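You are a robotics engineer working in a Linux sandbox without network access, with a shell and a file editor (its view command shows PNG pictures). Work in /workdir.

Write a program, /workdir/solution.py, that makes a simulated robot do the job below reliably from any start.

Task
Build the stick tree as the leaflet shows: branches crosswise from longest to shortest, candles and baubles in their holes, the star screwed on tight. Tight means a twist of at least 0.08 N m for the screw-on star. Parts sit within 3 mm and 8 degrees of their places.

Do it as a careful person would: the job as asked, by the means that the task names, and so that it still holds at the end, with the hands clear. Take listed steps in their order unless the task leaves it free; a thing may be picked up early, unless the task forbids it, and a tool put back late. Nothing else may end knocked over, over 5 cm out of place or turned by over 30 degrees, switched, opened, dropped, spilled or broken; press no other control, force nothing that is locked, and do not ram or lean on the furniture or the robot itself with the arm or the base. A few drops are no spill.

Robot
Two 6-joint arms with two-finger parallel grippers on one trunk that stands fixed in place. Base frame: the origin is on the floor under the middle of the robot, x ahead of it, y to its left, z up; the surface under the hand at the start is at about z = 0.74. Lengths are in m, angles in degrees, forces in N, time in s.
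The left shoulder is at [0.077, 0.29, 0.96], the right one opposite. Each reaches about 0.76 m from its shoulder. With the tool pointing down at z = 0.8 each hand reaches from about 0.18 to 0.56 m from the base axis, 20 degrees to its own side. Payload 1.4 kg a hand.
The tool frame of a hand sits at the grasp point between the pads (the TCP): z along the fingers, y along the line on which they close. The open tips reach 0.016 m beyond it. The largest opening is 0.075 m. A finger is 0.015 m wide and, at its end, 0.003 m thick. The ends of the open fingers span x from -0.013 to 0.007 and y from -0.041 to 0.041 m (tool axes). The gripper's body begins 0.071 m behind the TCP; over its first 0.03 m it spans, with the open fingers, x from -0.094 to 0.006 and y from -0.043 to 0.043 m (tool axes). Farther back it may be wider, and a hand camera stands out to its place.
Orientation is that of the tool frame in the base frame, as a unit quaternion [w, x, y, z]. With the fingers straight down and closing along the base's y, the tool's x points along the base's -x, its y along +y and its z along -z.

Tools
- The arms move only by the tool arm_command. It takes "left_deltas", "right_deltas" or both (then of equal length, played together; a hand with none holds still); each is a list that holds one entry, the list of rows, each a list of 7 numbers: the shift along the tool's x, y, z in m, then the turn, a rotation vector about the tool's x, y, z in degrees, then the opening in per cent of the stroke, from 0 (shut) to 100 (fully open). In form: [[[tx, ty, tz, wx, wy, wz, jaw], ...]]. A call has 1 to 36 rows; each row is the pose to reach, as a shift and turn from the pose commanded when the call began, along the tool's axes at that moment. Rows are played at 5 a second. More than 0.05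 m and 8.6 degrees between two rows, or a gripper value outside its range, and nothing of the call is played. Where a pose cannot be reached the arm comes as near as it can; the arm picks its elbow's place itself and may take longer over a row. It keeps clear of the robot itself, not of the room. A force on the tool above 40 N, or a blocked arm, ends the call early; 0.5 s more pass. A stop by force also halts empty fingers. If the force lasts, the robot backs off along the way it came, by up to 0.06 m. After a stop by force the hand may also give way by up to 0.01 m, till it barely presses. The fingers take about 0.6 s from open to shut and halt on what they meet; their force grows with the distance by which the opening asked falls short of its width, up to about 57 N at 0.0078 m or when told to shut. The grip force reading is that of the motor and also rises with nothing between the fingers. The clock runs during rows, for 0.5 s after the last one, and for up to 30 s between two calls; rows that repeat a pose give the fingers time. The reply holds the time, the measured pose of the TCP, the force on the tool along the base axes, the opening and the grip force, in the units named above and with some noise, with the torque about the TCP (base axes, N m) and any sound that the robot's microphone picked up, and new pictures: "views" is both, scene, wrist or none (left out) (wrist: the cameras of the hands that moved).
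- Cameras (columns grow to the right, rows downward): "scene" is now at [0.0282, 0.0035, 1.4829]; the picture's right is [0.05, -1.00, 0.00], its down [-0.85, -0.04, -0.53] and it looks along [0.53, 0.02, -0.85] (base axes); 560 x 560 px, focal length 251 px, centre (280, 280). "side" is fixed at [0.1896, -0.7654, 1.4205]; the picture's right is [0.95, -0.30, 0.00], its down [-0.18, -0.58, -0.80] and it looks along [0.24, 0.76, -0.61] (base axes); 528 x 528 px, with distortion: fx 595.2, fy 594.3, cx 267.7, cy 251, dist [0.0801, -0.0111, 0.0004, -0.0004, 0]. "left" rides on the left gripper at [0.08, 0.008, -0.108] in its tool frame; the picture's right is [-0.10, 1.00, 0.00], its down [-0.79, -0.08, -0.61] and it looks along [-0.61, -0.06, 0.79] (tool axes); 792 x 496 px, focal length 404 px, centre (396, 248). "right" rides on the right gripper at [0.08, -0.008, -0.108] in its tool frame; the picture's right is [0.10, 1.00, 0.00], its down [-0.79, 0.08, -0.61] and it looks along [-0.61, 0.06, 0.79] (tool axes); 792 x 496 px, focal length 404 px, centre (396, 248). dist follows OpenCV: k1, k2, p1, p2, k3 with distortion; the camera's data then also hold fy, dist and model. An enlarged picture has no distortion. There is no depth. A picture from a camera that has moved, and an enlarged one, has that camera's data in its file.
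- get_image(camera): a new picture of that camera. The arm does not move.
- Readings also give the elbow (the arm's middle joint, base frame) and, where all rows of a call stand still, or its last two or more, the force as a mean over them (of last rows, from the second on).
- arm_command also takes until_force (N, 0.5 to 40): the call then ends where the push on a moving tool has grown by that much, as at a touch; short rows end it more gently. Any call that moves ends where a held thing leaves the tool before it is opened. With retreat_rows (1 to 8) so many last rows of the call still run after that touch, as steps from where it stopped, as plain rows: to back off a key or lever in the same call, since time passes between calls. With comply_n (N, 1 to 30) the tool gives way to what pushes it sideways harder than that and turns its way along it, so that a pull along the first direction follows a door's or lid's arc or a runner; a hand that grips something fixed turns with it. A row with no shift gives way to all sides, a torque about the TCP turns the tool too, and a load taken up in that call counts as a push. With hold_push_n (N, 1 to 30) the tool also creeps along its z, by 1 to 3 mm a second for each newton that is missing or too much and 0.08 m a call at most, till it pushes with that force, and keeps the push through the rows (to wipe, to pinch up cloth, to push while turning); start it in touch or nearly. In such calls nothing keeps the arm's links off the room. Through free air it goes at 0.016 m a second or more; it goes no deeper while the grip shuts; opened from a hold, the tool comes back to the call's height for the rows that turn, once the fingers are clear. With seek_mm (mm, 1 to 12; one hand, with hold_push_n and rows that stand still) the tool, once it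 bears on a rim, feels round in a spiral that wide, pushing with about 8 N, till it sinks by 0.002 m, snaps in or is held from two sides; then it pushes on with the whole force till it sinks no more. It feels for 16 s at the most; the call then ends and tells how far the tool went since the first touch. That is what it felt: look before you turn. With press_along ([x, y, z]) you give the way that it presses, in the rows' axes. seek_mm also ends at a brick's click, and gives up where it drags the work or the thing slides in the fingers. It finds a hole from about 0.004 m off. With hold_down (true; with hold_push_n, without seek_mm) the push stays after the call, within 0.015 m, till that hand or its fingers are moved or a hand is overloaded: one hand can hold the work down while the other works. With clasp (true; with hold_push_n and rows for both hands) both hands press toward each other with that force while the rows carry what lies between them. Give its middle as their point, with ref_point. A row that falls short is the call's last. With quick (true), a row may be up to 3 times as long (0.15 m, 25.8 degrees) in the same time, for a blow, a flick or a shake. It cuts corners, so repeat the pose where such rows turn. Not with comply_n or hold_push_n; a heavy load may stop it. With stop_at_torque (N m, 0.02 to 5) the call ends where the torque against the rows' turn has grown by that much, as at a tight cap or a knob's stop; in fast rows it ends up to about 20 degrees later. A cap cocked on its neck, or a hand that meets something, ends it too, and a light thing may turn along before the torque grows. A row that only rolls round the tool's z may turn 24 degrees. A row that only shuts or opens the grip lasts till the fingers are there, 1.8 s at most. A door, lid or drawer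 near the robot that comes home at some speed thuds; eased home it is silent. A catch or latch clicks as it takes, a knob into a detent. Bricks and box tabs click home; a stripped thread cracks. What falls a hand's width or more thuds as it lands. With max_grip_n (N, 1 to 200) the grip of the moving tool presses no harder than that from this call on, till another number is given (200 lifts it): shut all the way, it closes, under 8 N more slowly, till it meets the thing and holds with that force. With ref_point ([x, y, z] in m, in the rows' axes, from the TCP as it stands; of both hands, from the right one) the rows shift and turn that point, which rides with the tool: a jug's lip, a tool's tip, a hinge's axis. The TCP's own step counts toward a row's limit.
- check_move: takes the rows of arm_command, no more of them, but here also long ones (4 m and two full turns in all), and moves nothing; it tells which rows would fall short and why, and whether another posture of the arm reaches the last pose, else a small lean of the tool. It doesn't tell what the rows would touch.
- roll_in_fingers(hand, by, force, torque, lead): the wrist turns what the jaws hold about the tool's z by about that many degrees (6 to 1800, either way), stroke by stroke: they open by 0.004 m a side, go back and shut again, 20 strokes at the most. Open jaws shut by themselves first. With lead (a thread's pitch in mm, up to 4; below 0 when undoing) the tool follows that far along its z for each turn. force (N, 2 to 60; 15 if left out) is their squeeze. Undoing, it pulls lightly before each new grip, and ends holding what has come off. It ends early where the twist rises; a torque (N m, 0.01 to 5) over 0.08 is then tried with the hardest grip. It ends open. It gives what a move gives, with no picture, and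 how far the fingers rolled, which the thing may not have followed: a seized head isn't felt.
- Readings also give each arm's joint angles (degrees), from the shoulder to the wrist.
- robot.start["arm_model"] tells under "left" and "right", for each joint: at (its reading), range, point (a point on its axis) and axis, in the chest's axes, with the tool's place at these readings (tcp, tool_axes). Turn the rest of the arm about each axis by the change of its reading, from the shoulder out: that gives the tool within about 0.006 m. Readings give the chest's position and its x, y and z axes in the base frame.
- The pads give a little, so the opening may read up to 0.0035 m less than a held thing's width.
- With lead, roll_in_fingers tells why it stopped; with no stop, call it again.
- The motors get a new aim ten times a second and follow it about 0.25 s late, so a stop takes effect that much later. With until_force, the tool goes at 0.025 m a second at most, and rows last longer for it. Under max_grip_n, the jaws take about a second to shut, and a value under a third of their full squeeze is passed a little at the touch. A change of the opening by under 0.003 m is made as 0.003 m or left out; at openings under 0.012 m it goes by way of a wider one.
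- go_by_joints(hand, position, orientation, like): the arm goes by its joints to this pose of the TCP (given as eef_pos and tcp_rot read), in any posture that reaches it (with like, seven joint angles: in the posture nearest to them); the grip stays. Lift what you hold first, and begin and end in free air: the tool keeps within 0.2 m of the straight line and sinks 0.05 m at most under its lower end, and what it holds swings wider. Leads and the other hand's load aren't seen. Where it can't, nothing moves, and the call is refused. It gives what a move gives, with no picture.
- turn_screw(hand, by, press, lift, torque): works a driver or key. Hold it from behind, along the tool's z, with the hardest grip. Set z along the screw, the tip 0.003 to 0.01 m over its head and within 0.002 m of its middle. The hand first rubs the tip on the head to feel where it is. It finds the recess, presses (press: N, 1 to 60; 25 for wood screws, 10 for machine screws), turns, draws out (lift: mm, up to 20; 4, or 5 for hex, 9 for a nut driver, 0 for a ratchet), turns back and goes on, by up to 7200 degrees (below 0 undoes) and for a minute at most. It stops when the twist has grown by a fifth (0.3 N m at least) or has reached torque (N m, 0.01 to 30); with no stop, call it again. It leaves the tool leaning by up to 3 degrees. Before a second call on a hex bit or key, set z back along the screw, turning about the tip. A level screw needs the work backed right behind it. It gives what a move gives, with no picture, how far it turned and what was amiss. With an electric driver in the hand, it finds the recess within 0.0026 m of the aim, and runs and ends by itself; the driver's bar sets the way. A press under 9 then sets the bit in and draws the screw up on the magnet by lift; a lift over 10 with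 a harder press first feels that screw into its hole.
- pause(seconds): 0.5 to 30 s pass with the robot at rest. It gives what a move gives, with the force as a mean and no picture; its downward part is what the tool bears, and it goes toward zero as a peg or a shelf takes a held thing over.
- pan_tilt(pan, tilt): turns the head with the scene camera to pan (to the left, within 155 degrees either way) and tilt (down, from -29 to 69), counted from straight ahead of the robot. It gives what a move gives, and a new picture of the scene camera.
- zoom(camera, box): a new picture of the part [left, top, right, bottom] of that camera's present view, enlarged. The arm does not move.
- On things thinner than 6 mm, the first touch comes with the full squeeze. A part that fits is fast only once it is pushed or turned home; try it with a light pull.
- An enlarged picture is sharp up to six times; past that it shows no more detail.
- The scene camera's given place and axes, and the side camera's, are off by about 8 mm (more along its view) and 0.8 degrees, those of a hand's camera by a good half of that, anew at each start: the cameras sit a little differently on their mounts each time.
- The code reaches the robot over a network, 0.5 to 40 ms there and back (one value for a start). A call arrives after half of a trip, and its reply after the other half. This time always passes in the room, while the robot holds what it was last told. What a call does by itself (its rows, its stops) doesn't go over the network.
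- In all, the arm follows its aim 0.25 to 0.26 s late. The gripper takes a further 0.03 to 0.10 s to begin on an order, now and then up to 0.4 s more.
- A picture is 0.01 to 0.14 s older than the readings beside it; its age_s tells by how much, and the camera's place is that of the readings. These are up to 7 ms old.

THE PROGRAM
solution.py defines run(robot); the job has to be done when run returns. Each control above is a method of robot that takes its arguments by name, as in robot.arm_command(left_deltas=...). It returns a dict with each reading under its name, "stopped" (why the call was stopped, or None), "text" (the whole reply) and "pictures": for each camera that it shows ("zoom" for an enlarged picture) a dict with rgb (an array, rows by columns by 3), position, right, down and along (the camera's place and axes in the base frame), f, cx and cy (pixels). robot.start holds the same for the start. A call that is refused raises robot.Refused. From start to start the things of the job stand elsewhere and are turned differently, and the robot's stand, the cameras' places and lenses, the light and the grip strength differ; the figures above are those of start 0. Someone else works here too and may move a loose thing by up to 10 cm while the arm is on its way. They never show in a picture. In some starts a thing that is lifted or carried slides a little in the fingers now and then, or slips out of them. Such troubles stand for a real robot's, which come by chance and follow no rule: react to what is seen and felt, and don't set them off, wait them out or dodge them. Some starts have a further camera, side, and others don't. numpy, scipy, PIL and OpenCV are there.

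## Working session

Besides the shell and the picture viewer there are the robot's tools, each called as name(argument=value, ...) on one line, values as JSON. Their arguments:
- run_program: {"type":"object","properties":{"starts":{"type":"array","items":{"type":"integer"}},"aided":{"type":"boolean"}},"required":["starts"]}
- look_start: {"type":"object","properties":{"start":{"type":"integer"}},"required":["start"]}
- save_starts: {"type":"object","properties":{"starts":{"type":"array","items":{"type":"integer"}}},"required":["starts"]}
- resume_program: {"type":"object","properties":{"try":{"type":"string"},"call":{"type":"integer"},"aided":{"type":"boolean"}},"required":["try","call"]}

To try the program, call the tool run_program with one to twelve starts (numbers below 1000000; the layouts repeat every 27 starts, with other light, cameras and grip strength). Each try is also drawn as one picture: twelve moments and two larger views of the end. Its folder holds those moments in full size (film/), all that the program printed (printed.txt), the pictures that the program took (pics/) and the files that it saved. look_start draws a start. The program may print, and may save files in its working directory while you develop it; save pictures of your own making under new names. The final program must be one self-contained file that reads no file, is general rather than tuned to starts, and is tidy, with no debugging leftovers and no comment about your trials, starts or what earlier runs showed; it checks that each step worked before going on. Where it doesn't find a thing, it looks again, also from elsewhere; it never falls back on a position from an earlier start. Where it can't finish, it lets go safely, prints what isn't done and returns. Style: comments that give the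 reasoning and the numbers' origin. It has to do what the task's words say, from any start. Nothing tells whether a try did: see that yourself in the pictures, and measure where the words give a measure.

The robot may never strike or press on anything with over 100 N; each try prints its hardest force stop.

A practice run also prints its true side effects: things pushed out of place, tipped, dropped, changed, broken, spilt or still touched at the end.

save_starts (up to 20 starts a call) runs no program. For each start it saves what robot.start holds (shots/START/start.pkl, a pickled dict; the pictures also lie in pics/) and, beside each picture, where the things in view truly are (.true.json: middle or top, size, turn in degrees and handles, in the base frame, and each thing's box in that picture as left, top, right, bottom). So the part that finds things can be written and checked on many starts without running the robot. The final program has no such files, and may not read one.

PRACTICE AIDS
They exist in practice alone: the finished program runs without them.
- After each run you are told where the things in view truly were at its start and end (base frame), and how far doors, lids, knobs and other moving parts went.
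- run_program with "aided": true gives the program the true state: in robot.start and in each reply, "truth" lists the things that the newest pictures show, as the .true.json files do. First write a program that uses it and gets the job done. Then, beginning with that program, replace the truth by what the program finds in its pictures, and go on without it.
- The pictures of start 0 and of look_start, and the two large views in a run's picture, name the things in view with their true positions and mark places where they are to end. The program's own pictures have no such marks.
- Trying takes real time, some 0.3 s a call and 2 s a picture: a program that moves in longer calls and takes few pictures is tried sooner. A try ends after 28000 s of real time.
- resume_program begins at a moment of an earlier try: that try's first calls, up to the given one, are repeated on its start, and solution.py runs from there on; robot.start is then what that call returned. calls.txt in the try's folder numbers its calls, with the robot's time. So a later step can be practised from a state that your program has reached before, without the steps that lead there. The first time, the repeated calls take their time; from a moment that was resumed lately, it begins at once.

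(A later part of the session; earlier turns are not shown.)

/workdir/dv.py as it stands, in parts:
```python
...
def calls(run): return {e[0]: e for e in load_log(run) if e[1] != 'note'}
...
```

run_program(starts=[54,57,33,34,35,40,41,42,43,48,49,53], aided=true)

```text
start 54: the program ran to its end; ended at 1588 s after 902 calls; force stops 0; side effects: none; picture: runs/030_start54/film.png
truly, at the start (base frame, m): square trunk rod middle [0.574, 0.075, 0.855], turned -90.0 degrees; tree branch middle [0.449, 0.262, 0.759], turned -90.0 degrees; tree branch middle [0.509, -0.262, 0.759], turned -90.0 degrees; tree branch middle [0.394, -0.296, 0.759], turned 101.0 degrees; tree branch middle [0.505, 0.351, 0.759], turned -88.0 degrees; tree branch middle [0.308, 0.357, 0.759], turned -131.0 degrees; tree branch middle [0.41, -0.091, 0.759], turned 5.0 degrees; tree branch middle [0.3, -0.312, 0.759], turned -50.0 degrees; tree branch middle [0.282, -0.012, 0.759], turned -54.0 degrees; wooden candle middle [0.572, 0.165, 0.783], turned -90.0 degrees; wooden candle middle [0.572, -0.165, 0.783], turned -90.0 degrees; wooden candle middle [0.572, 0.22, 0.783], turned -90.0 degrees; wooden candle middle [0.572, -0.22, 0.783], turned -90.0 degrees; wooden bauble middle [0.593, -0.043, 0.764], turned -40.0 degrees; wooden bauble middle [0.603, -0.222, 0.755], turned 79.0 degrees; wooden bauble middle [0.4, 0.227, 0.764], turned 155.0 degrees
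truly, at the end (base frame, m): square trunk rod middle [0.449, 0.0, 0.875], turned -95.0 degrees; tree branch middle [0.449, 0.0, 0.819], turned -94.0 degrees; tree branch middle [0.449, 0.0, 0.839], turned 175.0 degrees; tree branch middle [0.449, 0.0, 0.859], turned 85.0 degrees; tree branch middle [0.449, 0.0, 0.879], turned -5.0 degrees; tree branch middle [0.449, 0.0, 0.899], turned 84.0 degrees; tree branch middle [0.449, 0.0, 0.919], turned -6.0 degrees; tree branch middle [0.449, 0.0, 0.939], turned 84.0 degrees; tree branch middle [0.449, 0.0, 0.959], turned -6.0 degrees; wooden candle middle [0.457, 0.114, 0.848], turned -165.0 degrees; wooden candle middle [0.442, -0.114, 0.848], turned -18.0 degrees; wooden candle middle [0.551, -0.009, 0.868], turned -159.0 degrees; wooden candle middle [0.348, 0.008, 0.868], turned -112.0 degrees; wooden bauble middle [0.443, -0.064, 0.911], turned -14.0 degrees; wooden bauble middle [0.456, 0.063, 0.911], turned 128.0 degrees; wooden bauble middle [0.398, 0.005, 0.931], turned 151.0 degrees
DONE

start 57: the program ran to its end; ended at 1526 s after 872 calls; force stops 0; side effects: none; picture: runs/030_start57/film.png
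truly, at the start (base frame, m): square trunk rod middle [0.574, 0.125, 0.855], turned -90.0 degrees; tree branch middle [0.449, 0.312, 0.759], turned -90.0 degrees; tree branch middle [0.476, -0.27, 0.759], turned 80.0 degrees; tree branch middle [0.389, -0.212, 0.759], turned -90.0 degrees; tree branch middle [0.519, 0.404, 0.759], turned -97.0 degrees; tree branch middle [0.301, 0.335, 0.759], turned 116.0 degrees; tree branch middle [0.304, -0.165, 0.759], turned -37.0 degrees; tree branch middle [0.331, 0.007, 0.759], turned -89.0 degrees; tree branch middle [0.259, 0.031, 0.75], turned 83.0 degrees; wooden candle middle [0.572, 0.215, 0.783], turned -90.0 degrees; wooden candle middle [0.572, -0.115, 0.783], turned -90.0 degrees; wooden candle middle [0.572, 0.27, 0.783], turned -90.0 degrees; wooden candle middle [0.572, -0.17, 0.783], turned -90.0 degrees; wooden bauble middle [0.531, 0.149, 0.764], turned -29.0 degrees; wooden bauble middle [0.613, -0.279, 0.755], turned 124.0 degrees; wooden bauble middle [0.515, 0.276, 0.764], turned -42.0 degrees
truly, at the end (base frame, m): square trunk rod middle [0.449, 0.052, 0.875], turned -93.0 degrees; tree branch middle [0.449, 0.051, 0.819], turned 86.0 degrees; tree branch middle [0.449, 0.052, 0.839], turned -4.0 degrees; tree branch middle [0.449, 0.052, 0.859], turned -95.0 degrees; tree branch middle [0.449, 0.052, 0.879], turned 175.0 degrees; tree branch middle [0.449, 0.052, 0.899], turned 85.0 degrees; tree branch middle [0.449, 0.052, 0.919], turned -5.0 degrees; tree branch middle [0.449, 0.052, 0.939], turned -95.0 degrees; tree branch middle [0.449, 0.053, 0.959], turned -6.0 degrees; wooden candle middle [0.347, 0.06, 0.868], turned -79.0 degrees; wooden candle middle [0.456, 0.165, 0.848], turned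 177.0 degrees; wooden candle middle [0.55, 0.044, 0.868], turned 175.0 degrees; wooden candle middle [0.442, -0.062, 0.848], turned -17.0 degrees; wooden bauble middle [0.455, 0.116, 0.911], turned -57.0 degrees; wooden bauble middle [0.398, 0.057, 0.931], turned 122.0 degrees; wooden bauble middle [0.5, 0.048, 0.931], turned -105.0 degrees
DONE

start 33: the program ran to its end; ended at 1636 s after 913 calls; force stops 0; side effects: none; picture: runs/030_start33/film.png
truly, at the start (base frame, m): square trunk rod middle [0.524, -0.025, 0.855], turned -90.0 degrees; tree branch middle [0.399, 0.162, 0.759], turned -90.0 degrees; tree branch middle [0.444, -0.344, 0.759], turned -71.0 degrees; tree branch middle [0.339, -0.362, 0.759], turned -90.0 degrees; tree branch middle [0.459, 0.162, 0.759], turned -90.0 degrees; tree branch middle [0.238, 0.077, 0.759], turned 71.0 degrees; tree branch middle [0.266, -0.176, 0.759], turned -151.0 degrees; tree branch middle [0.24, -0.293, 0.759], turned -92.0 degrees; tree branch middle [0.339, 0.108, 0.759], turned 127.0 degrees; wooden candle middle [0.522, 0.065, 0.783], turned -90.0 degrees; wooden candle middle [0.522, -0.265, 0.783], turned -90.0 degrees; wooden candle middle [0.522, 0.12, 0.783], turned -90.0 degrees; wooden candle middle [0.522, -0.32, 0.783], turned -90.0 degrees; wooden bauble middle [0.519, 0.023, 0.764], turned -93.0 degrees; wooden bauble middle [0.23, -0.401, 0.764], turned -76.0 degrees; wooden bauble middle [0.316, 0.185, 0.764], turned -148.0 degrees
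truly, at the end (base frame, m): square trunk rod middle [0.398, -0.098, 0.875], turned -94.0 degrees; tree branch middle [0.398, -0.098, 0.819], turned -94.0 degrees; tree branch middle [0.398, -0.098, 0.839], turned -5.0 degrees; tree branch middle [0.398, -0.098, 0.859], turned 85.0 degrees; tree branch middle [0.398, -0.098, 0.879], turned 174.0 degrees; tree branch middle [0.398, -0.098, 0.899], turned 84.0 degrees; tree branch middle [0.398, -0.098, 0.919], turned 174.0 degrees; tree branch middle [0.398, -0.097, 0.939], turned -96.0 degrees; tree branch middle [0.398, -0.097, 0.959], turned 174.0 degrees; wooden candle middle [0.39, -0.212, 0.848], turned -3.0 degrees; wooden candle middle [0.297, -0.09, 0.868], turned -94.0 degrees; wooden candle middle [0.407, 0.016, 0.848], turned -171.0 degrees; wooden candle middle [0.499, -0.106, 0.868], turned -3.0 degrees; wooden bauble middle [0.405, -0.034, 0.911], turned -133.0 degrees; wooden bauble middle [0.45, -0.103, 0.931], turned -171.0 degrees; wooden bauble middle [0.347, -0.092, 0.931], turned 139.0 degrees
DONE

start 34: the program ran to its end; ended at 1510 s after 831 calls; force stops 0; side effects: none; picture: runs/030_start34/film.png
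truly, at the start (base frame, m): square trunk rod middle [0.524, 0.025, 0.855], turned -90.0 degrees; tree branch middle [0.399, 0.212, 0.759], turned -90.0 degrees; tree branch middle [0.459, -0.312, 0.759], turned -90.0 degrees; tree branch middle [0.277, -0.38, 0.759], turned -102.0 degrees; tree branch middle [0.459, 0.212, 0.759], turned -90.0 degrees; tree branch middle [0.241, 0.206, 0.759], turned 88.0 degrees; tree branch middle [0.399, -0.312, 0.759], turned -90.0 degrees; tree branch middle [0.273, -0.209, 0.759], turned 68.0 degrees; tree branch middle [0.339, 0.212, 0.759], turned -90.0 degrees; wooden candle middle [0.522, 0.115, 0.783], turned -90.0 degrees; wooden candle middle [0.522, -0.215, 0.783], turned -90.0 degrees; wooden candle middle [0.522, 0.17, 0.783], turned -90.0 degrees; wooden candle middle [0.522, -0.27, 0.783], turned -90.0 degrees; wooden bauble middle [0.361, 0.04, 0.764], turned 155.0 degrees; wooden bauble middle [0.502, -0.153, 0.764], turned 42.0 degrees; wooden bauble middle [0.357, 0.344, 0.764], turned -112.0 degrees
truly, at the end (base frame, m): square trunk rod middle [0.4, -0.05, 0.875], turned -95.0 degrees; tree branch middle [0.4, -0.05, 0.819], turned -94.0 degrees; tree branch middle [0.4, -0.05, 0.839], turned -5.0 degrees; tree branch middle [0.4, -0.05, 0.859], turned 85.0 degrees; tree branch middle [0.4, -0.05, 0.879], turned -6.0 degrees; tree branch middle [0.4, -0.05, 0.899], turned 84.0 degrees; tree branch middle [0.4, -0.051, 0.919], turned 174.0 degrees; tree branch middle [0.4, -0.051, 0.939], turned 84.0 degrees; tree branch middle [0.4, -0.051, 0.959], turned 174.0 degrees; wooden candle middle [0.391, -0.164, 0.848], turned -3.0 degrees; wooden candle middle [0.299, -0.041, 0.868], turned -101.0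 degrees; wooden candle middle [0.409, 0.063, 0.848], turned -162.0 degrees; wooden candle middle [0.502, -0.059, 0.868], turned -79.0 degrees; wooden bauble middle [0.394, -0.114, 0.911], turned -164.0 degrees; wooden bauble middle [0.452, -0.056, 0.931], turned 63.0 degrees; wooden bauble middle [0.407, 0.013, 0.911], turned 122.0 degrees
DONE

start 35: the program ran to its end; ended at 1677 s after 932 calls; force stops 0; side effects: none; picture: runs/030_start35/film.png
truly, at the start (base frame, m): square trunk rod middle [0.524, 0.025, 0.855], turned -90.0 degrees; tree branch middle [0.399, 0.212, 0.759], turned -90.0 degrees; tree branch middle [0.459, -0.312, 0.759], turned -90.0 degrees; tree branch middle [0.339, -0.312, 0.759], turned -90.0 degrees; tree branch middle [0.323, 0.213, 0.759], turned -94.0 degrees; tree branch middle [0.255, 0.191, 0.759], turned -81.0 degrees; tree branch middle [0.248, -0.31, 0.759], turned 103.0 degrees; tree branch middle [0.262, -0.003, 0.759], turned 76.0 degrees; tree branch middle [0.34, 0.044, 0.759], turned -3.0 degrees; wooden candle middle [0.522, 0.115, 0.783], turned -90.0 degrees; wooden candle middle [0.522, -0.215, 0.783], turned -90.0 degrees; wooden candle middle [0.522, 0.17, 0.783], turned -90.0 degrees; wooden candle middle [0.522, -0.27, 0.783], turned -90.0 degrees; wooden bauble middle [0.482, 0.081, 0.764], turned 170.0 degrees; wooden bauble middle [0.313, -0.103, 0.764], turned 87.0 degrees; wooden bauble middle [0.546, 0.066, 0.764], turned -101.0 degrees
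truly, at the end (base frame, m): square trunk rod middle [0.399, -0.048, 0.875], turned -95.0 degrees; tree branch middle [0.399, -0.048, 0.819], turned -95.0 degrees; tree branch middle [0.399, -0.048, 0.839], turned 175.0 degrees; tree branch middle [0.399, -0.048, 0.859], turned -96.0 degrees; tree branch middle [0.399, -0.048, 0.879], turned 174.0 degrees; tree branch middle [0.399, -0.048, 0.899], turned -96.0 degrees; tree branch middle [0.399, -0.048, 0.919], turned 173.0 degrees; tree branch middle [0.399, -0.048, 0.939], turned 83.0 degrees; tree branch middle [0.399, -0.048, 0.959], turned -7.0 degrees; wooden candle middle [0.389, -0.162, 0.848], turned 5.0 degrees; wooden candle middle [0.298, -0.039, 0.868], turned -100.0 degrees; wooden candle middle [0.408, 0.065, 0.848], turned -166.0 degrees; wooden candle middle [0.5, -0.058, 0.868], turned -7.0 degrees; wooden bauble middle [0.348, -0.042, 0.931], turned -130.0 degrees; wooden bauble middle [0.392, -0.111, 0.911], turned 96.0 degrees; wooden bauble middle [0.406, 0.015, 0.911], turned -134.0 degrees
DONE

start 40: the program ran to its end; ended at 2641 s after 1269 calls; force stops 0; side effects: none; picture: runs/030_start40/film.png
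truly, at the start (base frame, m): square trunk rod middle [0.524, 0.075, 0.855], turned -90.0 degrees; tree branch middle [0.359, 0.383, 0.759], turned -178.0 degrees; tree branch middle [0.454, -0.118, 0.759], turned 3.0 degrees; tree branch middle [0.339, -0.262, 0.759], turned -90.0 degrees; tree branch middle [0.459, 0.262, 0.759], turned -90.0 degrees; tree branch middle [0.278, 0.138, 0.759], turned -50.0 degrees; tree branch middle [0.399, -0.262, 0.759], turned -90.0 degrees; tree branch middle [0.284, -0.107, 0.759], turned 106.0 degrees; tree branch middle [0.27, -0.001, 0.759], turned 84.0 degrees; wooden candle middle [0.522, 0.165, 0.783], turned -90.0 degrees; wooden candle middle [0.522, -0.165, 0.783], turned -90.0 degrees; wooden candle middle [0.522, 0.22, 0.783], turned -90.0 degrees; wooden candle middle [0.522, -0.22, 0.783], turned -90.0 degrees; wooden bauble middle [0.352, 0.256, 0.764], turned 81.0 degrees; wooden bauble middle [0.5, -0.263, 0.764], turned 105.0 degrees; wooden bauble middle [0.396, 0.281, 0.764], turned 14.0 degrees
truly, at the end (base frame, m): square trunk rod middle [0.398, 0.001, 0.875], turned -96.0 degrees; tree branch middle [0.398, 0.001, 0.819], turned 84.0 degrees; tree branch middle [0.398, 0.001, 0.839], turned -7.0 degrees; tree branch middle [0.398, 0.001, 0.859], turned -97.0 degrees; tree branch middle [0.398, 0.001, 0.879], turned -8.0 degrees; tree branch middle [0.398, 0.001, 0.899], turned -98.0 degrees; tree branch middle [0.398, 0.001, 0.919], turned 172.0 degrees; tree branch middle [0.398, 0.001, 0.939], turned 82.0 degrees; tree branch middle [0.398, 0.001, 0.959], turned -8.0 degrees; wooden candle middle [0.41, 0.114, 0.848], turned -174.0 degrees; wooden candle middle [0.387, -0.112, 0.848], turned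 -24.0 degrees; wooden candle middle [0.297, 0.012, 0.868], turned -95.0 degrees; wooden candle middle [0.499, -0.011, 0.868], turned -21.0 degrees; wooden bauble middle [0.407, 0.064, 0.911], turned 14.0 degrees; wooden bauble middle [0.449, -0.006, 0.931], turned 167.0 degrees; wooden bauble middle [0.347, 0.008, 0.931], turned 19.0 degrees
DONE

start 41: the program ran to its end; ended at 1758 s after 935 calls; force stops 0; side effects: none; picture: runs/030_start41/film.png
truly, at the start (base frame, m): square trunk rod middle [0.574, 0.075, 0.855], turned -90.0 degrees; tree branch middle [0.449, 0.262, 0.759], turned -90.0 degrees; tree branch middle [0.509, -0.262, 0.759], turned -90.0 degrees; tree branch middle [0.389, -0.262, 0.759], turned -90.0 degrees; tree branch middle [0.512, 0.365, 0.759], turned -95.0 degrees; tree branch middle [0.313, 0.316, 0.759], turned 66.0 degrees; tree branch middle [0.449, -0.262, 0.759], turned -90.0 degrees; tree branch middle [0.301, -0.149, 0.759], turned 24.0 degrees; tree branch middle [0.284, 0.192, 0.759], turned 45.0 degrees; wooden candle middle [0.572, 0.165, 0.783], turned -90.0 degrees; wooden candle middle [0.572, -0.165, 0.783], turned -90.0 degrees; wooden candle middle [0.572, 0.22, 0.783], turned -90.0 degrees; wooden candle middle [0.572, -0.22, 0.783], turned -90.0 degrees; wooden bauble middle [0.536, 0.135, 0.764], turned -50.0 degrees; wooden bauble middle [0.325, -0.287, 0.764], turned -61.0 degrees; wooden bauble middle [0.499, -0.41, 0.755], turned -81.0 degrees
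truly, at the end (base frame, m): square trunk rod middle [0.45, 0.001, 0.875], turned -95.0 degrees; tree branch middle [0.45, 0.001, 0.819], turned -96.0 degrees; tree branch middle [0.45, 0.001, 0.839], turned 174.0 degrees; tree branch middle [0.45, 0.001, 0.859], turned -97.0 degrees; tree branch middle [0.45, 0.001, 0.879], turned 173.0 degrees; tree branch middle [0.45, 0.001, 0.899], turned -98.0 degrees; tree branch middle [0.45, 0.001, 0.919], turned 172.0 degrees; tree branch middle [0.45, 0.001, 0.939], turned 82.0 degrees; tree branch middle [0.45, 0.001, 0.959], turned -8.0 degrees; wooden candle middle [0.551, -0.01, 0.868], turned -166.0 degrees; wooden candle middle [0.461, 0.114, 0.848], turned -113.0 degrees; wooden candle middle [0.349, 0.012, 0.868], turned -81.0 degrees; wooden candle middle [0.439, -0.112, 0.848], turned -24.0 degrees; wooden bauble middle [0.458, 0.064, 0.911], turned -97.0 degrees; wooden bauble middle [0.399, 0.007, 0.931], turned -18.0 degrees; wooden bauble middle [0.442, -0.063, 0.911], turned 21.0 degrees
DONE

start 42: the program ran to its end; ended at 1674 s after 967 calls; force stops 0; side effects: none; picture: runs/030_start42/film.png
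truly, at the start (base frame, m): square trunk rod middle [0.574, 0.125, 0.855], turned -90.0 degrees; tree branch middle [0.449, 0.312, 0.759], turned -90.0 degrees; tree branch middle [0.45, -0.062, 0.759], turned 171.0 degrees; tree branch middle [0.389, -0.212, 0.759], turned -90.0 degrees; tree branch middle [0.509, 0.312, 0.759], turned -90.0 degrees; tree branch middle [0.356, 0.261, 0.759], turned -76.0 degrees; tree branch middle [0.449, -0.212, 0.759], turned -90.0 degrees; tree branch middle [0.306, -0.076, 0.759], turned 96.0 degrees; tree branch middle [0.294, 0.15, 0.759], turned -4.0 degrees; wooden candle middle [0.572, 0.215, 0.783], turned -90.0 degrees; wooden candle middle [0.572, -0.115, 0.783], turned -90.0 degrees; wooden candle middle [0.572, 0.27, 0.783], turned -90.0 degrees; wooden candle middle [0.572, -0.17, 0.783], turned -90.0 degrees; wooden bauble middle [0.374, 0.435, 0.764], turned 136.0 degrees; wooden bauble middle [0.507, -0.133, 0.764], turned -42.0 degrees; wooden bauble middle [0.548, 0.446, 0.764], turned -123.0 degrees
truly, at the end (base frame, m): square trunk rod middle [0.45, 0.05, 0.875], turned -94.0 degrees; tree branch middle [0.45, 0.05, 0.819], turned 86.0 degrees; tree branch middle [0.45, 0.05, 0.839], turned 175.0 degrees; tree branch middle [0.45, 0.05, 0.859], turned -95.0 degrees; tree branch middle [0.45, 0.05, 0.879], turned 175.0 degrees; tree branch middle [0.45, 0.05, 0.899], turned -95.0 degrees; tree branch middle [0.45, 0.049, 0.919], turned 174.0 degrees; tree branch middle [0.45, 0.049, 0.939], turned 84.0 degrees; tree branch middle [0.451, 0.049, 0.959], turned -6.0 degrees; wooden candle middle [0.349, 0.058, 0.868], turned -80.0 degrees; wooden candle middle [0.458, 0.163, 0.848], turned 175.0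 degrees; wooden candle middle [0.551, 0.042, 0.868], turned 171.0 degrees; wooden candle middle [0.442, -0.064, 0.848], turned -17.0 degrees; wooden bauble middle [0.457, 0.113, 0.911], turned -5.0 degrees; wooden bauble middle [0.502, 0.044, 0.931], turned 4.0 degrees; wooden bauble middle [0.399, 0.055, 0.931], turned -151.0 degrees
DONE

start 43: the program ran to its end; ended at 1595 s after 888 calls; force stops 0; side effects: none; picture: runs/030_start43/film.png
truly, at the start (base frame, m): square trunk rod middle [0.574, 0.125, 0.855], turned -90.0 degrees; tree branch middle [0.449, 0.312, 0.759], turned -90.0 degrees; tree branch middle [0.509, -0.212, 0.759], turned -90.0 degrees; tree branch middle [0.389, -0.212, 0.759], turned -90.0 degrees; tree branch middle [0.509, 0.312, 0.759], turned -90.0 degrees; tree branch middle [0.382, 0.297, 0.759], turned -99.0 degrees; tree branch middle [0.449, -0.212, 0.759], turned -90.0 degrees; tree branch middle [0.26, -0.12, 0.75], turned -90.0 degrees; tree branch middle [0.286, 0.174, 0.759], turned 127.0 degrees; wooden candle middle [0.572, 0.215, 0.783], turned -90.0 degrees; wooden candle middle [0.572, -0.115, 0.783], turned -90.0 degrees; wooden candle middle [0.572, 0.27, 0.783], turned -90.0 degrees; wooden candle middle [0.572, -0.17, 0.783], turned -90.0 degrees; wooden bauble middle [0.361, 0.14, 0.764], turned 105.0 degrees; wooden bauble middle [0.556, -0.262, 0.766], turned -123.0 degrees; wooden bauble middle [0.537, 0.17, 0.764], turned -117.0 degrees
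truly, at the end (base frame, m): square trunk rod middle [0.448, 0.05, 0.875], turned -90.0 degrees; tree branch middle [0.449, 0.05, 0.819], turned 90.0 degrees; tree branch middle [0.448, 0.05, 0.839], turned -180.0 degrees; tree branch middle [0.448, 0.05, 0.859], turned -90.0 degrees; tree branch middle [0.447, 0.05, 0.879], turned -180.0 degrees; tree branch middle [0.448, 0.05, 0.899], turned -90.0 degrees; tree branch middle [0.447, 0.05, 0.919], turned -180.0 degrees; tree branch middle [0.447, 0.05, 0.939], turned -90.0 degrees; tree branch middle [0.447, 0.05, 0.959], turned 180.0 degrees; wooden candle middle [0.346, 0.05, 0.868], turned -76.0 degrees; wooden candle middle [0.448, 0.163, 0.848], turned 177.0 degrees; wooden candle middle [0.55, 0.05, 0.868], turned 173.0 degrees; wooden candle middle [0.45, -0.065, 0.848], turned -12.0 degrees; wooden bauble middle [0.499, 0.05, 0.931], turned 64.0 degrees; wooden bauble middle [0.396, 0.05, 0.931], turned -150.0 degrees; wooden bauble middle [0.448, 0.115, 0.911], turned -137.0 degrees
FAILED the star is not to be seen 17

start 48: the program ran to its end; ended at 1910 s after 1025 calls; force stops 0; side effects: none; picture: runs/030_start48/film.png
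truly, at the start (base frame, m): square trunk rod middle [0.524, -0.025, 0.855], turned -90.0 degrees; tree branch middle [0.399, 0.162, 0.759], turned -90.0 degrees; tree branch middle [0.46, -0.383, 0.759], turned -91.0 degrees; tree branch middle [0.339, -0.362, 0.759], turned -90.0 degrees; tree branch middle [0.459, 0.162, 0.759], turned -90.0 degrees; tree branch middle [0.264, -0.052, 0.759], turned 111.0 degrees; tree branch middle [0.231, -0.308, 0.759], turned 66.0 degrees; tree branch middle [0.234, -0.43, 0.759], turned -150.0 degrees; tree branch middle [0.306, 0.268, 0.759], turned 40.0 degrees; wooden candle middle [0.522, 0.065, 0.783], turned -90.0 degrees; wooden candle middle [0.522, -0.265, 0.783], turned -90.0 degrees; wooden candle middle [0.522, 0.12, 0.783], turned -90.0 degrees; wooden candle middle [0.522, -0.32, 0.783], turned -90.0 degrees; wooden bauble middle [0.46, 0.0, 0.764], turned 125.0 degrees; wooden bauble middle [0.557, -0.359, 0.755], turned 108.0 degrees; wooden bauble middle [0.4, -0.004, 0.764], turned -137.0 degrees
truly, at the end (base frame, m): square trunk rod middle [0.401, -0.1, 0.875], turned -96.0 degrees; tree branch middle [0.401, -0.1, 0.819], turned -96.0 degrees; tree branch middle [0.401, -0.1, 0.839], turned -7.0 degrees; tree branch middle [0.401, -0.1, 0.859], turned 83.0 degrees; tree branch middle [0.401, -0.1, 0.879], turned 172.0 degrees; tree branch middle [0.401, -0.1, 0.899], turned 82.0 degrees; tree branch middle [0.401, -0.1, 0.919], turned 172.0 degrees; tree branch middle [0.401, -0.1, 0.939], turned 82.0 degrees; tree branch middle [0.401, -0.1, 0.959], turned -8.0 degrees; wooden candle middle [0.389, -0.213, 0.848], turned 5.0 degrees; wooden candle middle [0.3, -0.088, 0.868], turned -93.0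 degrees; wooden candle middle [0.412, 0.014, 0.848], turned -171.0 degrees; wooden candle middle [0.502, -0.112, 0.868], turned -3.0 degrees; wooden bauble middle [0.453, -0.107, 0.931], turned 125.0 degrees; wooden bauble middle [0.41, -0.036, 0.911], turned -22.0 degrees; wooden bauble middle [0.392, -0.163, 0.911], turned -90.0 degrees
FAILED there is no way to take the bauble 17

start 49: the program ran to its end; ended at 1664 s after 966 calls; force stops 0; side effects: none; picture: runs/030_start49/film.png
truly, at the start (base frame, m): square trunk rod middle [0.574, 0.125, 0.855], turned -90.0 degrees; tree branch middle [0.449, 0.312, 0.759], turned -90.0 degrees; tree branch middle [0.509, -0.212, 0.759], turned -90.0 degrees; tree branch middle [0.389, -0.212, 0.759], turned -90.0 degrees; tree branch middle [0.509, 0.312, 0.759], turned -90.0 degrees; tree branch middle [0.353, 0.43, 0.759], turned -45.0 degrees; tree branch middle [0.31, -0.202, 0.759], turned 119.0 degrees; tree branch middle [0.334, -0.021, 0.759], turned 123.0 degrees; tree branch middle [0.376, 0.185, 0.759], turned -54.0 degrees; wooden candle middle [0.572, 0.215, 0.783], turned -90.0 degrees; wooden candle middle [0.572, -0.115, 0.783], turned -90.0 degrees; wooden candle middle [0.572, 0.27, 0.783], turned -90.0 degrees; wooden candle middle [0.572, -0.17, 0.783], turned -90.0 degrees; wooden bauble middle [0.566, 0.156, 0.764], turned 179.0 degrees; wooden bauble middle [0.468, -0.056, 0.764], turned 86.0 degrees; wooden bauble middle [0.505, 0.169, 0.764], turned 178.0 degrees
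truly, at the end (base frame, m): square trunk rod middle [0.449, 0.051, 0.875], turned -95.0 degrees; tree branch middle [0.449, 0.051, 0.819], turned -95.0 degrees; tree branch middle [0.449, 0.051, 0.839], turned 175.0 degrees; tree branch middle [0.449, 0.051, 0.859], turned -96.0 degrees; tree branch middle [0.449, 0.051, 0.879], turned 174.0 degrees; tree branch middle [0.449, 0.051, 0.899], turned -96.0 degrees; tree branch middle [0.449, 0.051, 0.919], turned 174.0 degrees; tree branch middle [0.449, 0.051, 0.939], turned 83.0 degrees; tree branch middle [0.449, 0.051, 0.959], turned -7.0 degrees; wooden candle middle [0.348, 0.061, 0.868], turned -81.0 degrees; wooden candle middle [0.458, 0.165, 0.848], turned 175.0 degrees; wooden candle middle [0.55, 0.041, 0.868], turned 176.0 degrees; wooden candle middle [0.44, -0.062, 0.848], turned -14.0 degrees; wooden bauble middle [0.456, 0.115, 0.911], turned 160.0 degrees; wooden bauble middle [0.442, -0.012, 0.911], turned 141.0 degrees; wooden bauble middle [0.5, 0.045, 0.931], turned 145.0 degrees
DONE

start 53: the program ran to its end; ended at 1804 s after 1006 calls; force stops 0; side effects: none; picture: runs/030_start53/film.png
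truly, at the start (base frame, m): square trunk rod middle [0.574, 0.025, 0.855], turned -90.0 degrees; tree branch middle [0.449, 0.212, 0.759], turned -90.0 degrees; tree branch middle [0.509, -0.312, 0.759], turned -90.0 degrees; tree branch middle [0.389, -0.312, 0.759], turned -90.0 degrees; tree branch middle [0.509, 0.212, 0.759], turned -90.0 degrees; tree branch middle [0.284, 0.18, 0.759], turned 88.0 degrees; tree branch middle [0.449, -0.312, 0.759], turned -90.0 degrees; tree branch middle [0.317, -0.375, 0.759], turned 127.0 degrees; tree branch middle [0.329, 0.021, 0.759], turned 15.0 degrees; wooden candle middle [0.572, 0.115, 0.783], turned -90.0 degrees; wooden candle middle [0.572, -0.215, 0.783], turned -90.0 degrees; wooden candle middle [0.572, 0.17, 0.783], turned -90.0 degrees; wooden candle middle [0.572, -0.27, 0.783], turned -90.0 degrees; wooden bauble middle [0.314, 0.302, 0.764], turned 116.0 degrees; wooden bauble middle [0.474, -0.165, 0.764], turned -169.0 degrees; wooden bauble middle [0.589, 0.263, 0.766], turned -104.0 degrees
truly, at the end (base frame, m): square trunk rod middle [0.45, -0.048, 0.875], turned -95.0 degrees; tree branch middle [0.45, -0.048, 0.819], turned -95.0 degrees; tree branch middle [0.45, -0.048, 0.839], turned 174.0 degrees; tree branch middle [0.45, -0.048, 0.859], turned -97.0 degrees; tree branch middle [0.45, -0.048, 0.879], turned -7.0 degrees; tree branch middle [0.451, -0.048, 0.899], turned 83.0 degrees; tree branch middle [0.451, -0.048, 0.919], turned 173.0 degrees; tree branch middle [0.451, -0.048, 0.939], turned -97.0 degrees; tree branch middle [0.451, -0.048, 0.959], turned -7.0 degrees; wooden candle middle [0.441, -0.162, 0.848], turned 2.0 degrees; wooden candle middle [0.35, -0.037,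 0.868], turned -113.0 degrees; wooden candle middle [0.46, 0.065, 0.848], turned -168.0 degrees; wooden candle middle [0.551, -0.059, 0.868], turned -6.0 degrees; wooden bauble middle [0.502, -0.055, 0.931], turned 158.0 degrees; wooden bauble middle [0.443, -0.112, 0.911], turned -87.0 degrees; wooden bauble middle [0.459, 0.015, 0.911], turned -99.0 degrees
DONE
```

```bash
cd /workdir && export OMP_NUM_THREADS=1
grep -H TROUBLE runs/030_*/dev.txt | cut -c1-150; cat t100.py; python t100.py $(ls -d runs/030_* | sed 's/runs\///') 2>&1 | cut -c1-220
```

```text
runs/030_start33/dev.txt:[576] TROUBLE the star sits badly in the fingers
runs/030_start33/dev.txt:[606] TROUBLE the star slipped out of the fingers
runs/030_start34/dev.txt:[546] TROUBLE stopped in row 27 (right hand): the arm was blocked (arm near the robot's body); the commanded pose is now the 
runs/030_start40/dev.txt:[154] TROUBLE no free way for the left arm
runs/030_start40/dev.txt:[154] TROUBLE no free way for the left arm
runs/030_start40/dev.txt:[154] TROUBLE no free way for the left arm
runs/030_start40/dev.txt:[154] TROUBLE no free way for the left arm
runs/030_start40/dev.txt:[154] TROUBLE no free way for the left arm
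runs/030_start40/dev.txt:[154] TROUBLE no free way for the left arm
runs/030_start40/dev.txt:[154] TROUBLE no free way for the left arm
runs/030_start40/dev.txt:[587] TROUBLE an arm fell short
runs/030_start40/dev.txt:[664] TROUBLE an arm fell short
runs/030_start40/dev.txt:[743] TROUBLE an arm fell short
runs/030_start41/dev.txt:[250] TROUBLE the branch 6 slipped out of the fingers
runs/030_start41/dev.txt:[520] TROUBLE the bauble has slid in the fingers
runs/030_start41/dev.txt:[638] TROUBLE the bauble sits badly in the fingers
runs/030_start43/dev.txt:[207] TROUBLE the branch 5 is not where it was
runs/030_start43/dev.txt:[582] TROUBLE the bauble sits badly in the fingers
runs/030_start43/dev.txt:[617] TROUBLE the bauble is not where it was
runs/030_start43/dev.txt:[755] TROUBLE there is no way to take the star
runs/030_start43/dev.txt:[762] TROUBLE there is no way to take the star
runs/030_start43/dev.txt:[765] TROUBLE there is no way to take the star
runs/030_start43/dev.txt:[770] TROUBLE there is no way to take the star
runs/030_start43/dev.txt:[777] TROUBLE there is no way to take the star
runs/030_start43/dev.txt:[806] TROUBLE the star is not to be seen
runs/030_start43/dev.txt:[832] TROUBLE there is no way to take the star
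runs/030_start43/dev.txt:[860] TROUBLE there is no way to take the star
runs/030_start43/dev.txt:[888] TROUBLE the star is not to be seen
runs/030_start48/dev.txt:[553] TROUBLE the fingers missed the bauble
runs/030_start48/dev.txt:[602] TROUBLE an arm fell short
runs/030_start48/dev.txt:[938] TROUBLE the bauble does not show in its place
runs/030_start48/dev.txt:[953] TROUBLE there is no way to take the bauble
runs/030_start48/dev.txt:[959] TROUBLE there is no way to take the bauble
runs/030_start48/dev.txt:[965] TROUBLE there is no way to take the bauble
runs/030_start48/dev.txt:[973] TROUBLE there is no way to take the bauble
runs/030_start48/dev.txt:[983] TROUBLE there is no way to take the bauble
runs/030_start48/dev.txt:[993] TROUBLE there is no way to take the bauble
runs/030_start48/dev.txt:[1003] TROUBLE there is no way to take the bauble
runs/030_start48/dev.txt:[1013] TROUBLE there is no way to take the bauble
runs/030_start48/dev.txt:[1023] TROUBLE there is no way to take the bauble
runs/030_start53/dev.txt:[70] TROUBLE an arm fell short
runs/030_start53/dev.txt:[602] TROUBLE the bauble is not where it was
from dv import *
import re
def tl(r):
    T=r.get('truth') or []
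    if isinstance(T,dict): T=T.get('things') or [t for v in T.values() for t in (v['things'] if isinstance(v,dict) else v)]
    return T
w=lambda a,m=90:(a+m/2)%m-m/2
for run in sys.argv[1:]:
    C=calls(run); txt=open('runs/%s/dev.txt'%run).read()
    st=[(int(m[1]),float(m[2])) for m in re.finditer(r'\[(\d+)\] stroke.*yaw (\S+)',txt)]
    if not st: continue
    sp=[(int(m[1]),float(m[2])) for m in re.finditer(r'\[(\d+)\]    step.*yaw (\S+)',txt)]
    marks=[st[0][0],st[3][0],st[12][0],st[-2][0],sp[-1][0],max(C)]
    state={}; print(run,'foot',st[0][1],st[-2][1],sp[-1][1], {re.search(r'sound.*',C[n][3]['text'])[0][:60] for n in C if 'sound' in C[n][3].get('text','') and n>st[0][0]})
    for n in sorted(C):
        for t in tl(C[n][3]):
            if 'branch' in t['name']: state[round(t['size'][0]*1000)]=w(t['yaw'])
            if 'rod' in t['name'] or 'trunk' in t['name']: state[999]=w(t['yaw'])
        if n in (marks if len(sys.argv)<4 else [marks[0],marks[-1]]): print('  ',n,[round(state[k]) for k in sorted(state)[::-1]])
030_start33 foot -0.1 -0.5 -0.8 set()
   656 [-1, 0, 0, 0, 0, -1, -1, -1, -1]
   913 [-4, -4, -5, -5, -6, -6, -6, -6, -6]
030_start34 foot -0.7 -1.1 -1.5 set()
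   600 [-2, -1, -1, -1, -1, -1, -2, -2, -2]
   831 [-5, -4, -5, -5, -6, -6, -6, -6, -6]
030_start35 foot -0.2 -0.5 -0.8 set()
   679 [-2, -1, -1, -1, -1, -1, -2, -2, -3]
   932 [-5, -5, -5, -6, -6, -6, -7, -7, -7]
030_start40 foot 0.5 0.0 -0.7 set()
   1010 [-2, 0, -1, -1, -1, -1, -2, -2, -2]
   1269 [-6, -6, -7, -7, -8, -8, -8, -8, -8]
030_start41 foot -0.2 -0.8 -1.4 set()
   720 [-2, -1, 0, -1, -2, -1, 0, -1, -2]
   935 [-5, -6, -6, -7, -7, -8, -8, -8, -8]
030_start42 foot -0.8 -1.3 -1.6 set()
   719 [-1, 0, 0, -1, -1, -2, -1, -1, -2]
   967 [-4, -4, -5, -5, -5, -5, -6, -6, -6]
030_start48 foot -1.0 -0.8 -1.5 set()
   739 [-1, 0, 0, -1, -1, -1, -1, -2, -2]
   1025 [-6, -6, -7, -7, -8, -8, -8, -8, -8]
030_start49 foot 0.2 0.2 -0.4 set()
   720 [-2, -1, -1, -1, -1, -3, -2, -2, -2]
   966 [-5, -5, -5, -6, -6, -6, -6, -7, -7]
030_start53 foot 0.1 -0.3 -0.7 set()
   735 [-1, 2, 0, 0, 0, 0, 0, -2, -2]
   1006 [-5, -5, -6, -7, -7, -7, -7, -7, -7]
030_start54 foot 0.8 0.6 0.2 set()
   650 [-2, -1, -1, -1, -1, -1, -1, -2, -2]
   902 [-5, -4, -5, -5, -5, -6, -6, -6, -6]
030_start57 foot 0.2 -0.1 -0.2 set()
   630 [-2, 0, -1, -1, -1, -3, -1, -2, -2]
   872 [-3, -4, -4, -5, -5, -5, -5, -5, -6]
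```

```bash
cd /workdir && export OMP_NUM_THREADS=1 && cat > t110.py <<'EOF'
from dv import *
import re
def tl(r):
    T=r.get('truth') or []
    if isinstance(T,dict): T=T.get('things') or [t for v in T.values() for t in (v['things'] if isinstance(v,dict) else v)]
    return T
w=lambda a,m=90:(a+m/2)%m-m/2
run=sys.argv[1]; lo=int(sys.argv[2]); hi=int(sys.argv[3])
C=calls(run); last=None
for n in sorted(C):
    if not lo<=n<=hi: continue
    T=tl(C[n][3])
    if not T: continue
    if n==lo or last is None: print(T[0])
    s=[(round(t['size'][0]*1000) if 'branch' in t['name'] else 999, w(t['yaw'])) for t in T if 'branch' in t['name'] or 'rod' in t['name']]
    s=[round(b,1) for a,b in sorted(s)[::-1]]+[t['middle'][2] if 'middle' in t else '' for t in T if 'rod' in t['name']]
    if s!=last: print(n,s)
    last=s
EOF
python t110.py 030_start41 700 935; grep -E "stroke|step" runs/030_start41/dev.txt | tail -22 | cut -c1-150
```

```text
{'name': 'square trunk rod', 'centre': [0.449, -0.001, 0.875], 'size': [0.012, 0.012, 0.212], 'yaw': -90.0, 'tilt': 1, 'foot_top_z': [0.769, 0.981]}
700 [0.0, 0.0, 0.0, 0.0, 0.0, 0.0, 2.0, 1.0, 1.0, '']
708 [0.0, 0.0, 0.0, 1.0, 0.0, 0.0, 2.0, 1.0, 1.0, '']
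709 [-3.0, -1.0, 0.0, -1.0, -2.0, -1.0, 0.0, -1.0, -2.0, '']
710 [-2.0, -1.0, 0.0, -1.0, -2.0, -1.0, 0.0, -1.0, -2.0, '']
722 [-3.0, -1.0, -1.0, -1.0, -2.0, -2.0, -1.0, -2.0, -3.0, '']
728 [-3.0, -1.0, -1.0, -2.0, -2.0, -2.0, -1.0, -2.0, -2.0, '']
733 [-3.0, -1.0, -1.0, -2.0, -2.0, -2.0, -1.0, -2.0, -3.0, '']
734 [-3.0, -1.0, -2.0, -2.0, -3.0, -2.0, -2.0, -3.0, -3.0, '']
735 [-3.0, -1.0, -2.0, -2.0, -3.0, -3.0, -2.0, -3.0, -3.0, '']
739 [-3.0, -1.0, -2.0, -2.0, -3.0, -3.0, -3.0, -3.0, -3.0, '']
740 [-4.0, -1.0, -2.0, -2.0, -3.0, -2.0, -3.0, -3.0, -3.0, '']
741 [-3.0, -1.0, -2.0, -2.0, -3.0, -2.0, -3.0, -3.0, -3.0, '']
742 [-2.0, -1.0, -2.0, -2.0, -3.0, -2.0, -3.0, -3.0, -3.0, '']
745 [-2.0, -1.0, -2.0, -2.0, -3.0, -2.0, -2.0, -3.0, -3.0, '']
746 [-4.0, -1.0, -2.0, -2.0, -2.0, -2.0, -2.0, -2.0, -2.0, '']
747 [-3.0, -1.0, -2.0, -2.0, -3.0, -2.0, -2.0, -2.0, -3.0, '']
751 [-3.0, -1.0, -2.0, -2.0, -3.0, -2.0, -2.0, -3.0, -3.0, '']
752 [-3.0, -1.0, -2.0, -2.0, -2.0, -2.0, -2.0, -2.0, -2.0, '']
753 [-3.0, -1.0, -2.0, -2.0, -2.0, -2.0, -2.0, -2.0, -3.0, '']
757 [-3.0, -1.0, -2.0, -2.0, -2.0, -2.0, -2.0, -3.0, -3.0, '']
758 [-3.0, -1.0, -2.0, -2.0, -2.0, -2.0, -2.0, -2.0, -2.0, '']
763 [-2.0, -1.0, -2.0, -2.0, -2.0, -2.0, -2.0, -2.0, -2.0, '']
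764 [-3.0, -1.0, -2.0, -2.0, -2.0, -2.0, -3.0, -3.0, -3.0, '']
770 [-3.0, -1.0, -2.0, -2.0, -2.0, -2.0, -2.0, -2.0, -2.0, '']
771 [-3.0, -1.0, -2.0, -2.0, -2.0, -2.0, -2.0, -2.0, -3.0, '']
775 [-3.0, -1.0, -2.0, -2.0, -2.0, -2.0, -3.0, -3.0, -3.0, '']
776 [-3.0, -1.0, -2.0, -2.0, -2.0, -2.0, -2.0, -2.0, -2.0, '']
777 [-2.0, -1.0, -2.0, -2.0, -2.0, -2.0, -2.0, -2.0, -2.0, '']
782 [-3.0, -1.0, -2.0, -2.0, -2.0, -2.0, -2.0, -2.0, -2.0, '']
783 [-2.0, -1.0, -2.0, -2.0, -2.0, -2.0, -2.0, -2.0, -2.0, '']
784 [-1.0, -1.0, -2.0, -2.0, -2.0, -2.0, -2.0, -2.0, -2.0, '']
787 [-3.0, -1.0, -2.0, -2.0, -2.0, -2.0, -2.0, -2.0, -2.0, '']
789 [-2.0, -1.0, -2.0, -2.0, -2.0, -2.0, -2.0, -2.0, -2.0, '']
794 [-3.0, -1.0, -2.0, -2.0, -2.0, -2.0, -2.0, -2.0, -2.0, '']
795 [-2.0, -1.0, -2.0, -2.0, -2.0, -2.0, -2.0, -2.0, -2.0, '']
800 [-3.0, -1.0, -2.0, -2.0, -2.0, -2.0, -2.0, -2.0, -2.0, '']
801 [-2.0, -1.0, -2.0, -2.0, -2.0, -2.0, -2.0, -2.0, -2.0, '']
806 [-3.0, -1.0, -2.0, -2.0, -2.0, -2.0, -2.0, -2.0, -2.0, '']
807 [-2.0, -1.0, -2.0, -2.0, -2.0, -2.0, -2.0, -2.0, -2.0, '']
808 [-1.0, -1.0, -2.0, -2.0, -2.0, -2.0, -2.0, -2.0, -2.0, '']
811 [-3.0, -1.0, -2.0, -2.0, -2.0, -2.0, -2.0, -2.0, -2.0, '']
813 [-2.0, -2.0, -2.0, -2.0, -2.0, -2.0, -2.0, -2.0, -2.0, '']
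818 [-3.0, -1.0, -2.0, -2.0, -2.0, -2.0, -2.0, -2.0, -2.0, '']
819 [-2.0, -2.0, -2.0, -2.0, -2.0, -2.0, -2.0, -2.0, -2.0, '']
820 [-1.0, -2.0, -2.0, -2.0, -2.0, -2.0, -2.0, -2.0, -2.0, '']
823 [-3.0, -2.0, -2.0, -2.0, -2.0, -2.0, -2.0, -2.0, -2.0, '']
825 [-2.0, -2.0, -2.0, -2.0, -2.0, -2.0, -2.0, -2.0, -2.0, '']
830 [-3.0, -2.0, -2.0, -2.0, -2.0, -2.0, -2.0, -2.0, -2.0, '']
831 [-2.0, -2.0, -2.0, -2.0, -2.0, -2.0, -2.0, -2.0, -2.0, '']
835 [-2.0, -2.0, -2.0, -2.0, -2.0, -2.0, -2.0, -2.0, -3.0, '']
836 [-3.0, -2.0, -2.0, -2.0, -2.0, -2.0, -2.0, -2.0, -2.0, '']
837 [-2.0, -2.0, -2.0, -2.0, -2.0, -2.0, -2.0, -2.0, -2.0, '']
842 [-3.0, -2.0, -2.0, -2.0, -2.0, -3.0, -3.0, -3.0, -3.0, '']
843 [-2.0, -2.0, -2.0, -2.0, -3.0, -3.0, -3.0, -3.0, -3.0, '']
844 [-1.0, -2.0, -2.0, -2.0, -3.0, -3.0, -3.0, -3.0, -3.0, '']
847 [-3.0, -2.0, -2.0, -2.0, -3.0, -3.0, -3.0, -3.0, -2.0, '']
848 [-4.0, -2.0, -2.0, -3.0, -3.0, -3.0, -3.0, -3.0, -3.0, '']
849 [-3.0, -2.0, -2.0, -3.0, -3.0, -3.0, -3.0, -3.0, -3.0, '']
850 [-2.0, -2.0, -2.0, -3.0, -3.0, -3.0, -3.0, -3.0, -3.0, '']
853 [-2.0, -2.0, -2.0, -3.0, -3.0, -3.0, -3.0, -2.0, -2.0, '']
854 [-3.0, -2.0, -2.0, -2.0, -2.0, -3.0, -2.0, -2.0, -2.0, '']
855 [-2.0, -2.0, -2.0, -2.0, -2.0, -3.0, -3.0, -3.0, -3.0, '']
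859 [-3.0, -2.0, -2.0, -2.0, -2.0, -3.0, -3.0, -3.0, -3.0, '']
861 [-3.0, -2.0, -2.0, -3.0, -3.0, -3.0, -3.0, -3.0, -3.0, '']
865 [-4.0, -2.0, -2.0, -3.0, -3.0, -3.0, -3.0, -3.0, -4.0, '']
871 [-3.0, -2.0, -2.0, -3.0, -3.0, -3.0, -3.0, -3.0, -4.0, '']
873 [-3.0, -2.0, -2.0, -3.0, -3.0, -3.0, -3.0, -3.0, -3.0, '']
875 [-4.0, -2.0, -2.0, -3.0, -3.0, -3.0, -3.0, -3.0, -4.0, '']
877 [-5.0, -2.0, -3.0, -3.0, -3.0, -3.0, -3.0, -4.0, -4.0, '']
879 [-6.0, -2.0, -3.0, -3.0, -4.0, -4.0, -4.0, -4.0, -4.0, '']
881 [-6.0, -3.0, -3.0, -4.0, -4.0, -4.0, -4.0, -4.0, -4.0, '']
883 [-7.0, -3.0, -3.0, -4.0, -4.0, -4.0, -4.0, -5.0, -5.0, '']
885 [-7.0, -3.0, -4.0, -4.0, -4.0, -4.0, -5.0, -5.0, -5.0, '']
887 [-7.0, -3.0, -4.0, -4.0, -4.0, -5.0, -5.0, -5.0, -5.0, '']
889 [-8.0, -3.0, -4.0, -4.0, -5.0, -5.0, -5.0, -5.0, -5.0, '']
891 [-8.0, -4.0, -4.0, -5.0, -5.0, -5.0, -6.0, -6.0, -6.0, '']
892 [-4.0, -4.0, -4.0, -5.0, -5.0, -5.0, -6.0, -6.0, -6.0, '']
896 [-4.0, -4.0, -4.0, -5.0, -5.0, -5.0, -5.0, -6.0, -6.0, '']
898 [-6.0, -4.0, -4.0, -5.0, -5.0, -5.0, -6.0, -6.0, -6.0, '']
900 [-8.0, -4.0, -5.0, -5.0, -6.0, -6.0, -6.0, -6.0, -6.0, '']
902 [-9.0, -5.0, -6.0, -6.0, -7.0, -7.0, -7.0, -7.0, -7.0, '']
904 [-9.0, -6.0, -6.0, -7.0, -7.0, -7.0, -8.0, -8.0, -8.0, '']
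905 [-5.0, -6.0, -6.0, -7.0, -7.0, -8.0, -8.0, -8.0, -8.0, '']
[846] stroke 22 height 0.81 score 0.88 foot 0.88 103 [ 1.  -0.6] yaw -0.6 top [2.4 0.1] tq [0.11]
[852] stroke 23 height 0.66 score 0.99 foot 0.86 102 [ 1.  -0.6] yaw -0.8 top [2.3 0.1] tq [0.06]
[858] stroke 24 height 0.27 score 0.89 foot 0.86 102 [ 1.1 -0.6] yaw -0.8 top [2.  0.4] tq [0.08]
[862]    step 81 tq 0.07 yaw -0.7 op 0.0118
[864]    step 73 tq 0.05 yaw -0.7 op 0.0118
[866]    step 65 tq 0.1 yaw -0.7 op 0.0118
[868]    step 57 tq 0.07 yaw -0.7 op 0.0118
[870]    step 49 tq 0.08 yaw -0.7 op 0.0118
[872]    step 41 tq 0.06 yaw -0.7 op 0.0118
[874]    step 33 tq 0.1 yaw -0.7 op 0.0118
[876]    step 25 tq 0.08 yaw -0.7 op 0.0118
[878]    step 17 tq 0.13 yaw -0.7 op 0.0118
[880]    step 9 tq 0.17 yaw -0.7 op 0.0118
[882]    step 7 tq 0.19 yaw -0.7 op 0.0118
[884]    step 5 tq 0.19 yaw -0.7 op 0.0118
[886]    step 3 tq 0.19 yaw -0.7 op 0.0118
[888]    step 1 tq 0.22 yaw -0.8 op 0.0118
[890]    step 0 tq 0.26 yaw -0.8 op 0.0118
[895] stroke 25 height -0.05 score 0.93 foot 0.85 102 [ 1.4 -0.5] yaw -1.2 top [1.4 0. ] tq [0.26]
[899]    step 90 tq 0.15 yaw -1.3 op 0.0546
[901]    step 88 tq 0.25 yaw -1.2 op 0.0546
[903]    step 86 tq 0.34 yaw -1.4 op 0.0546
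```

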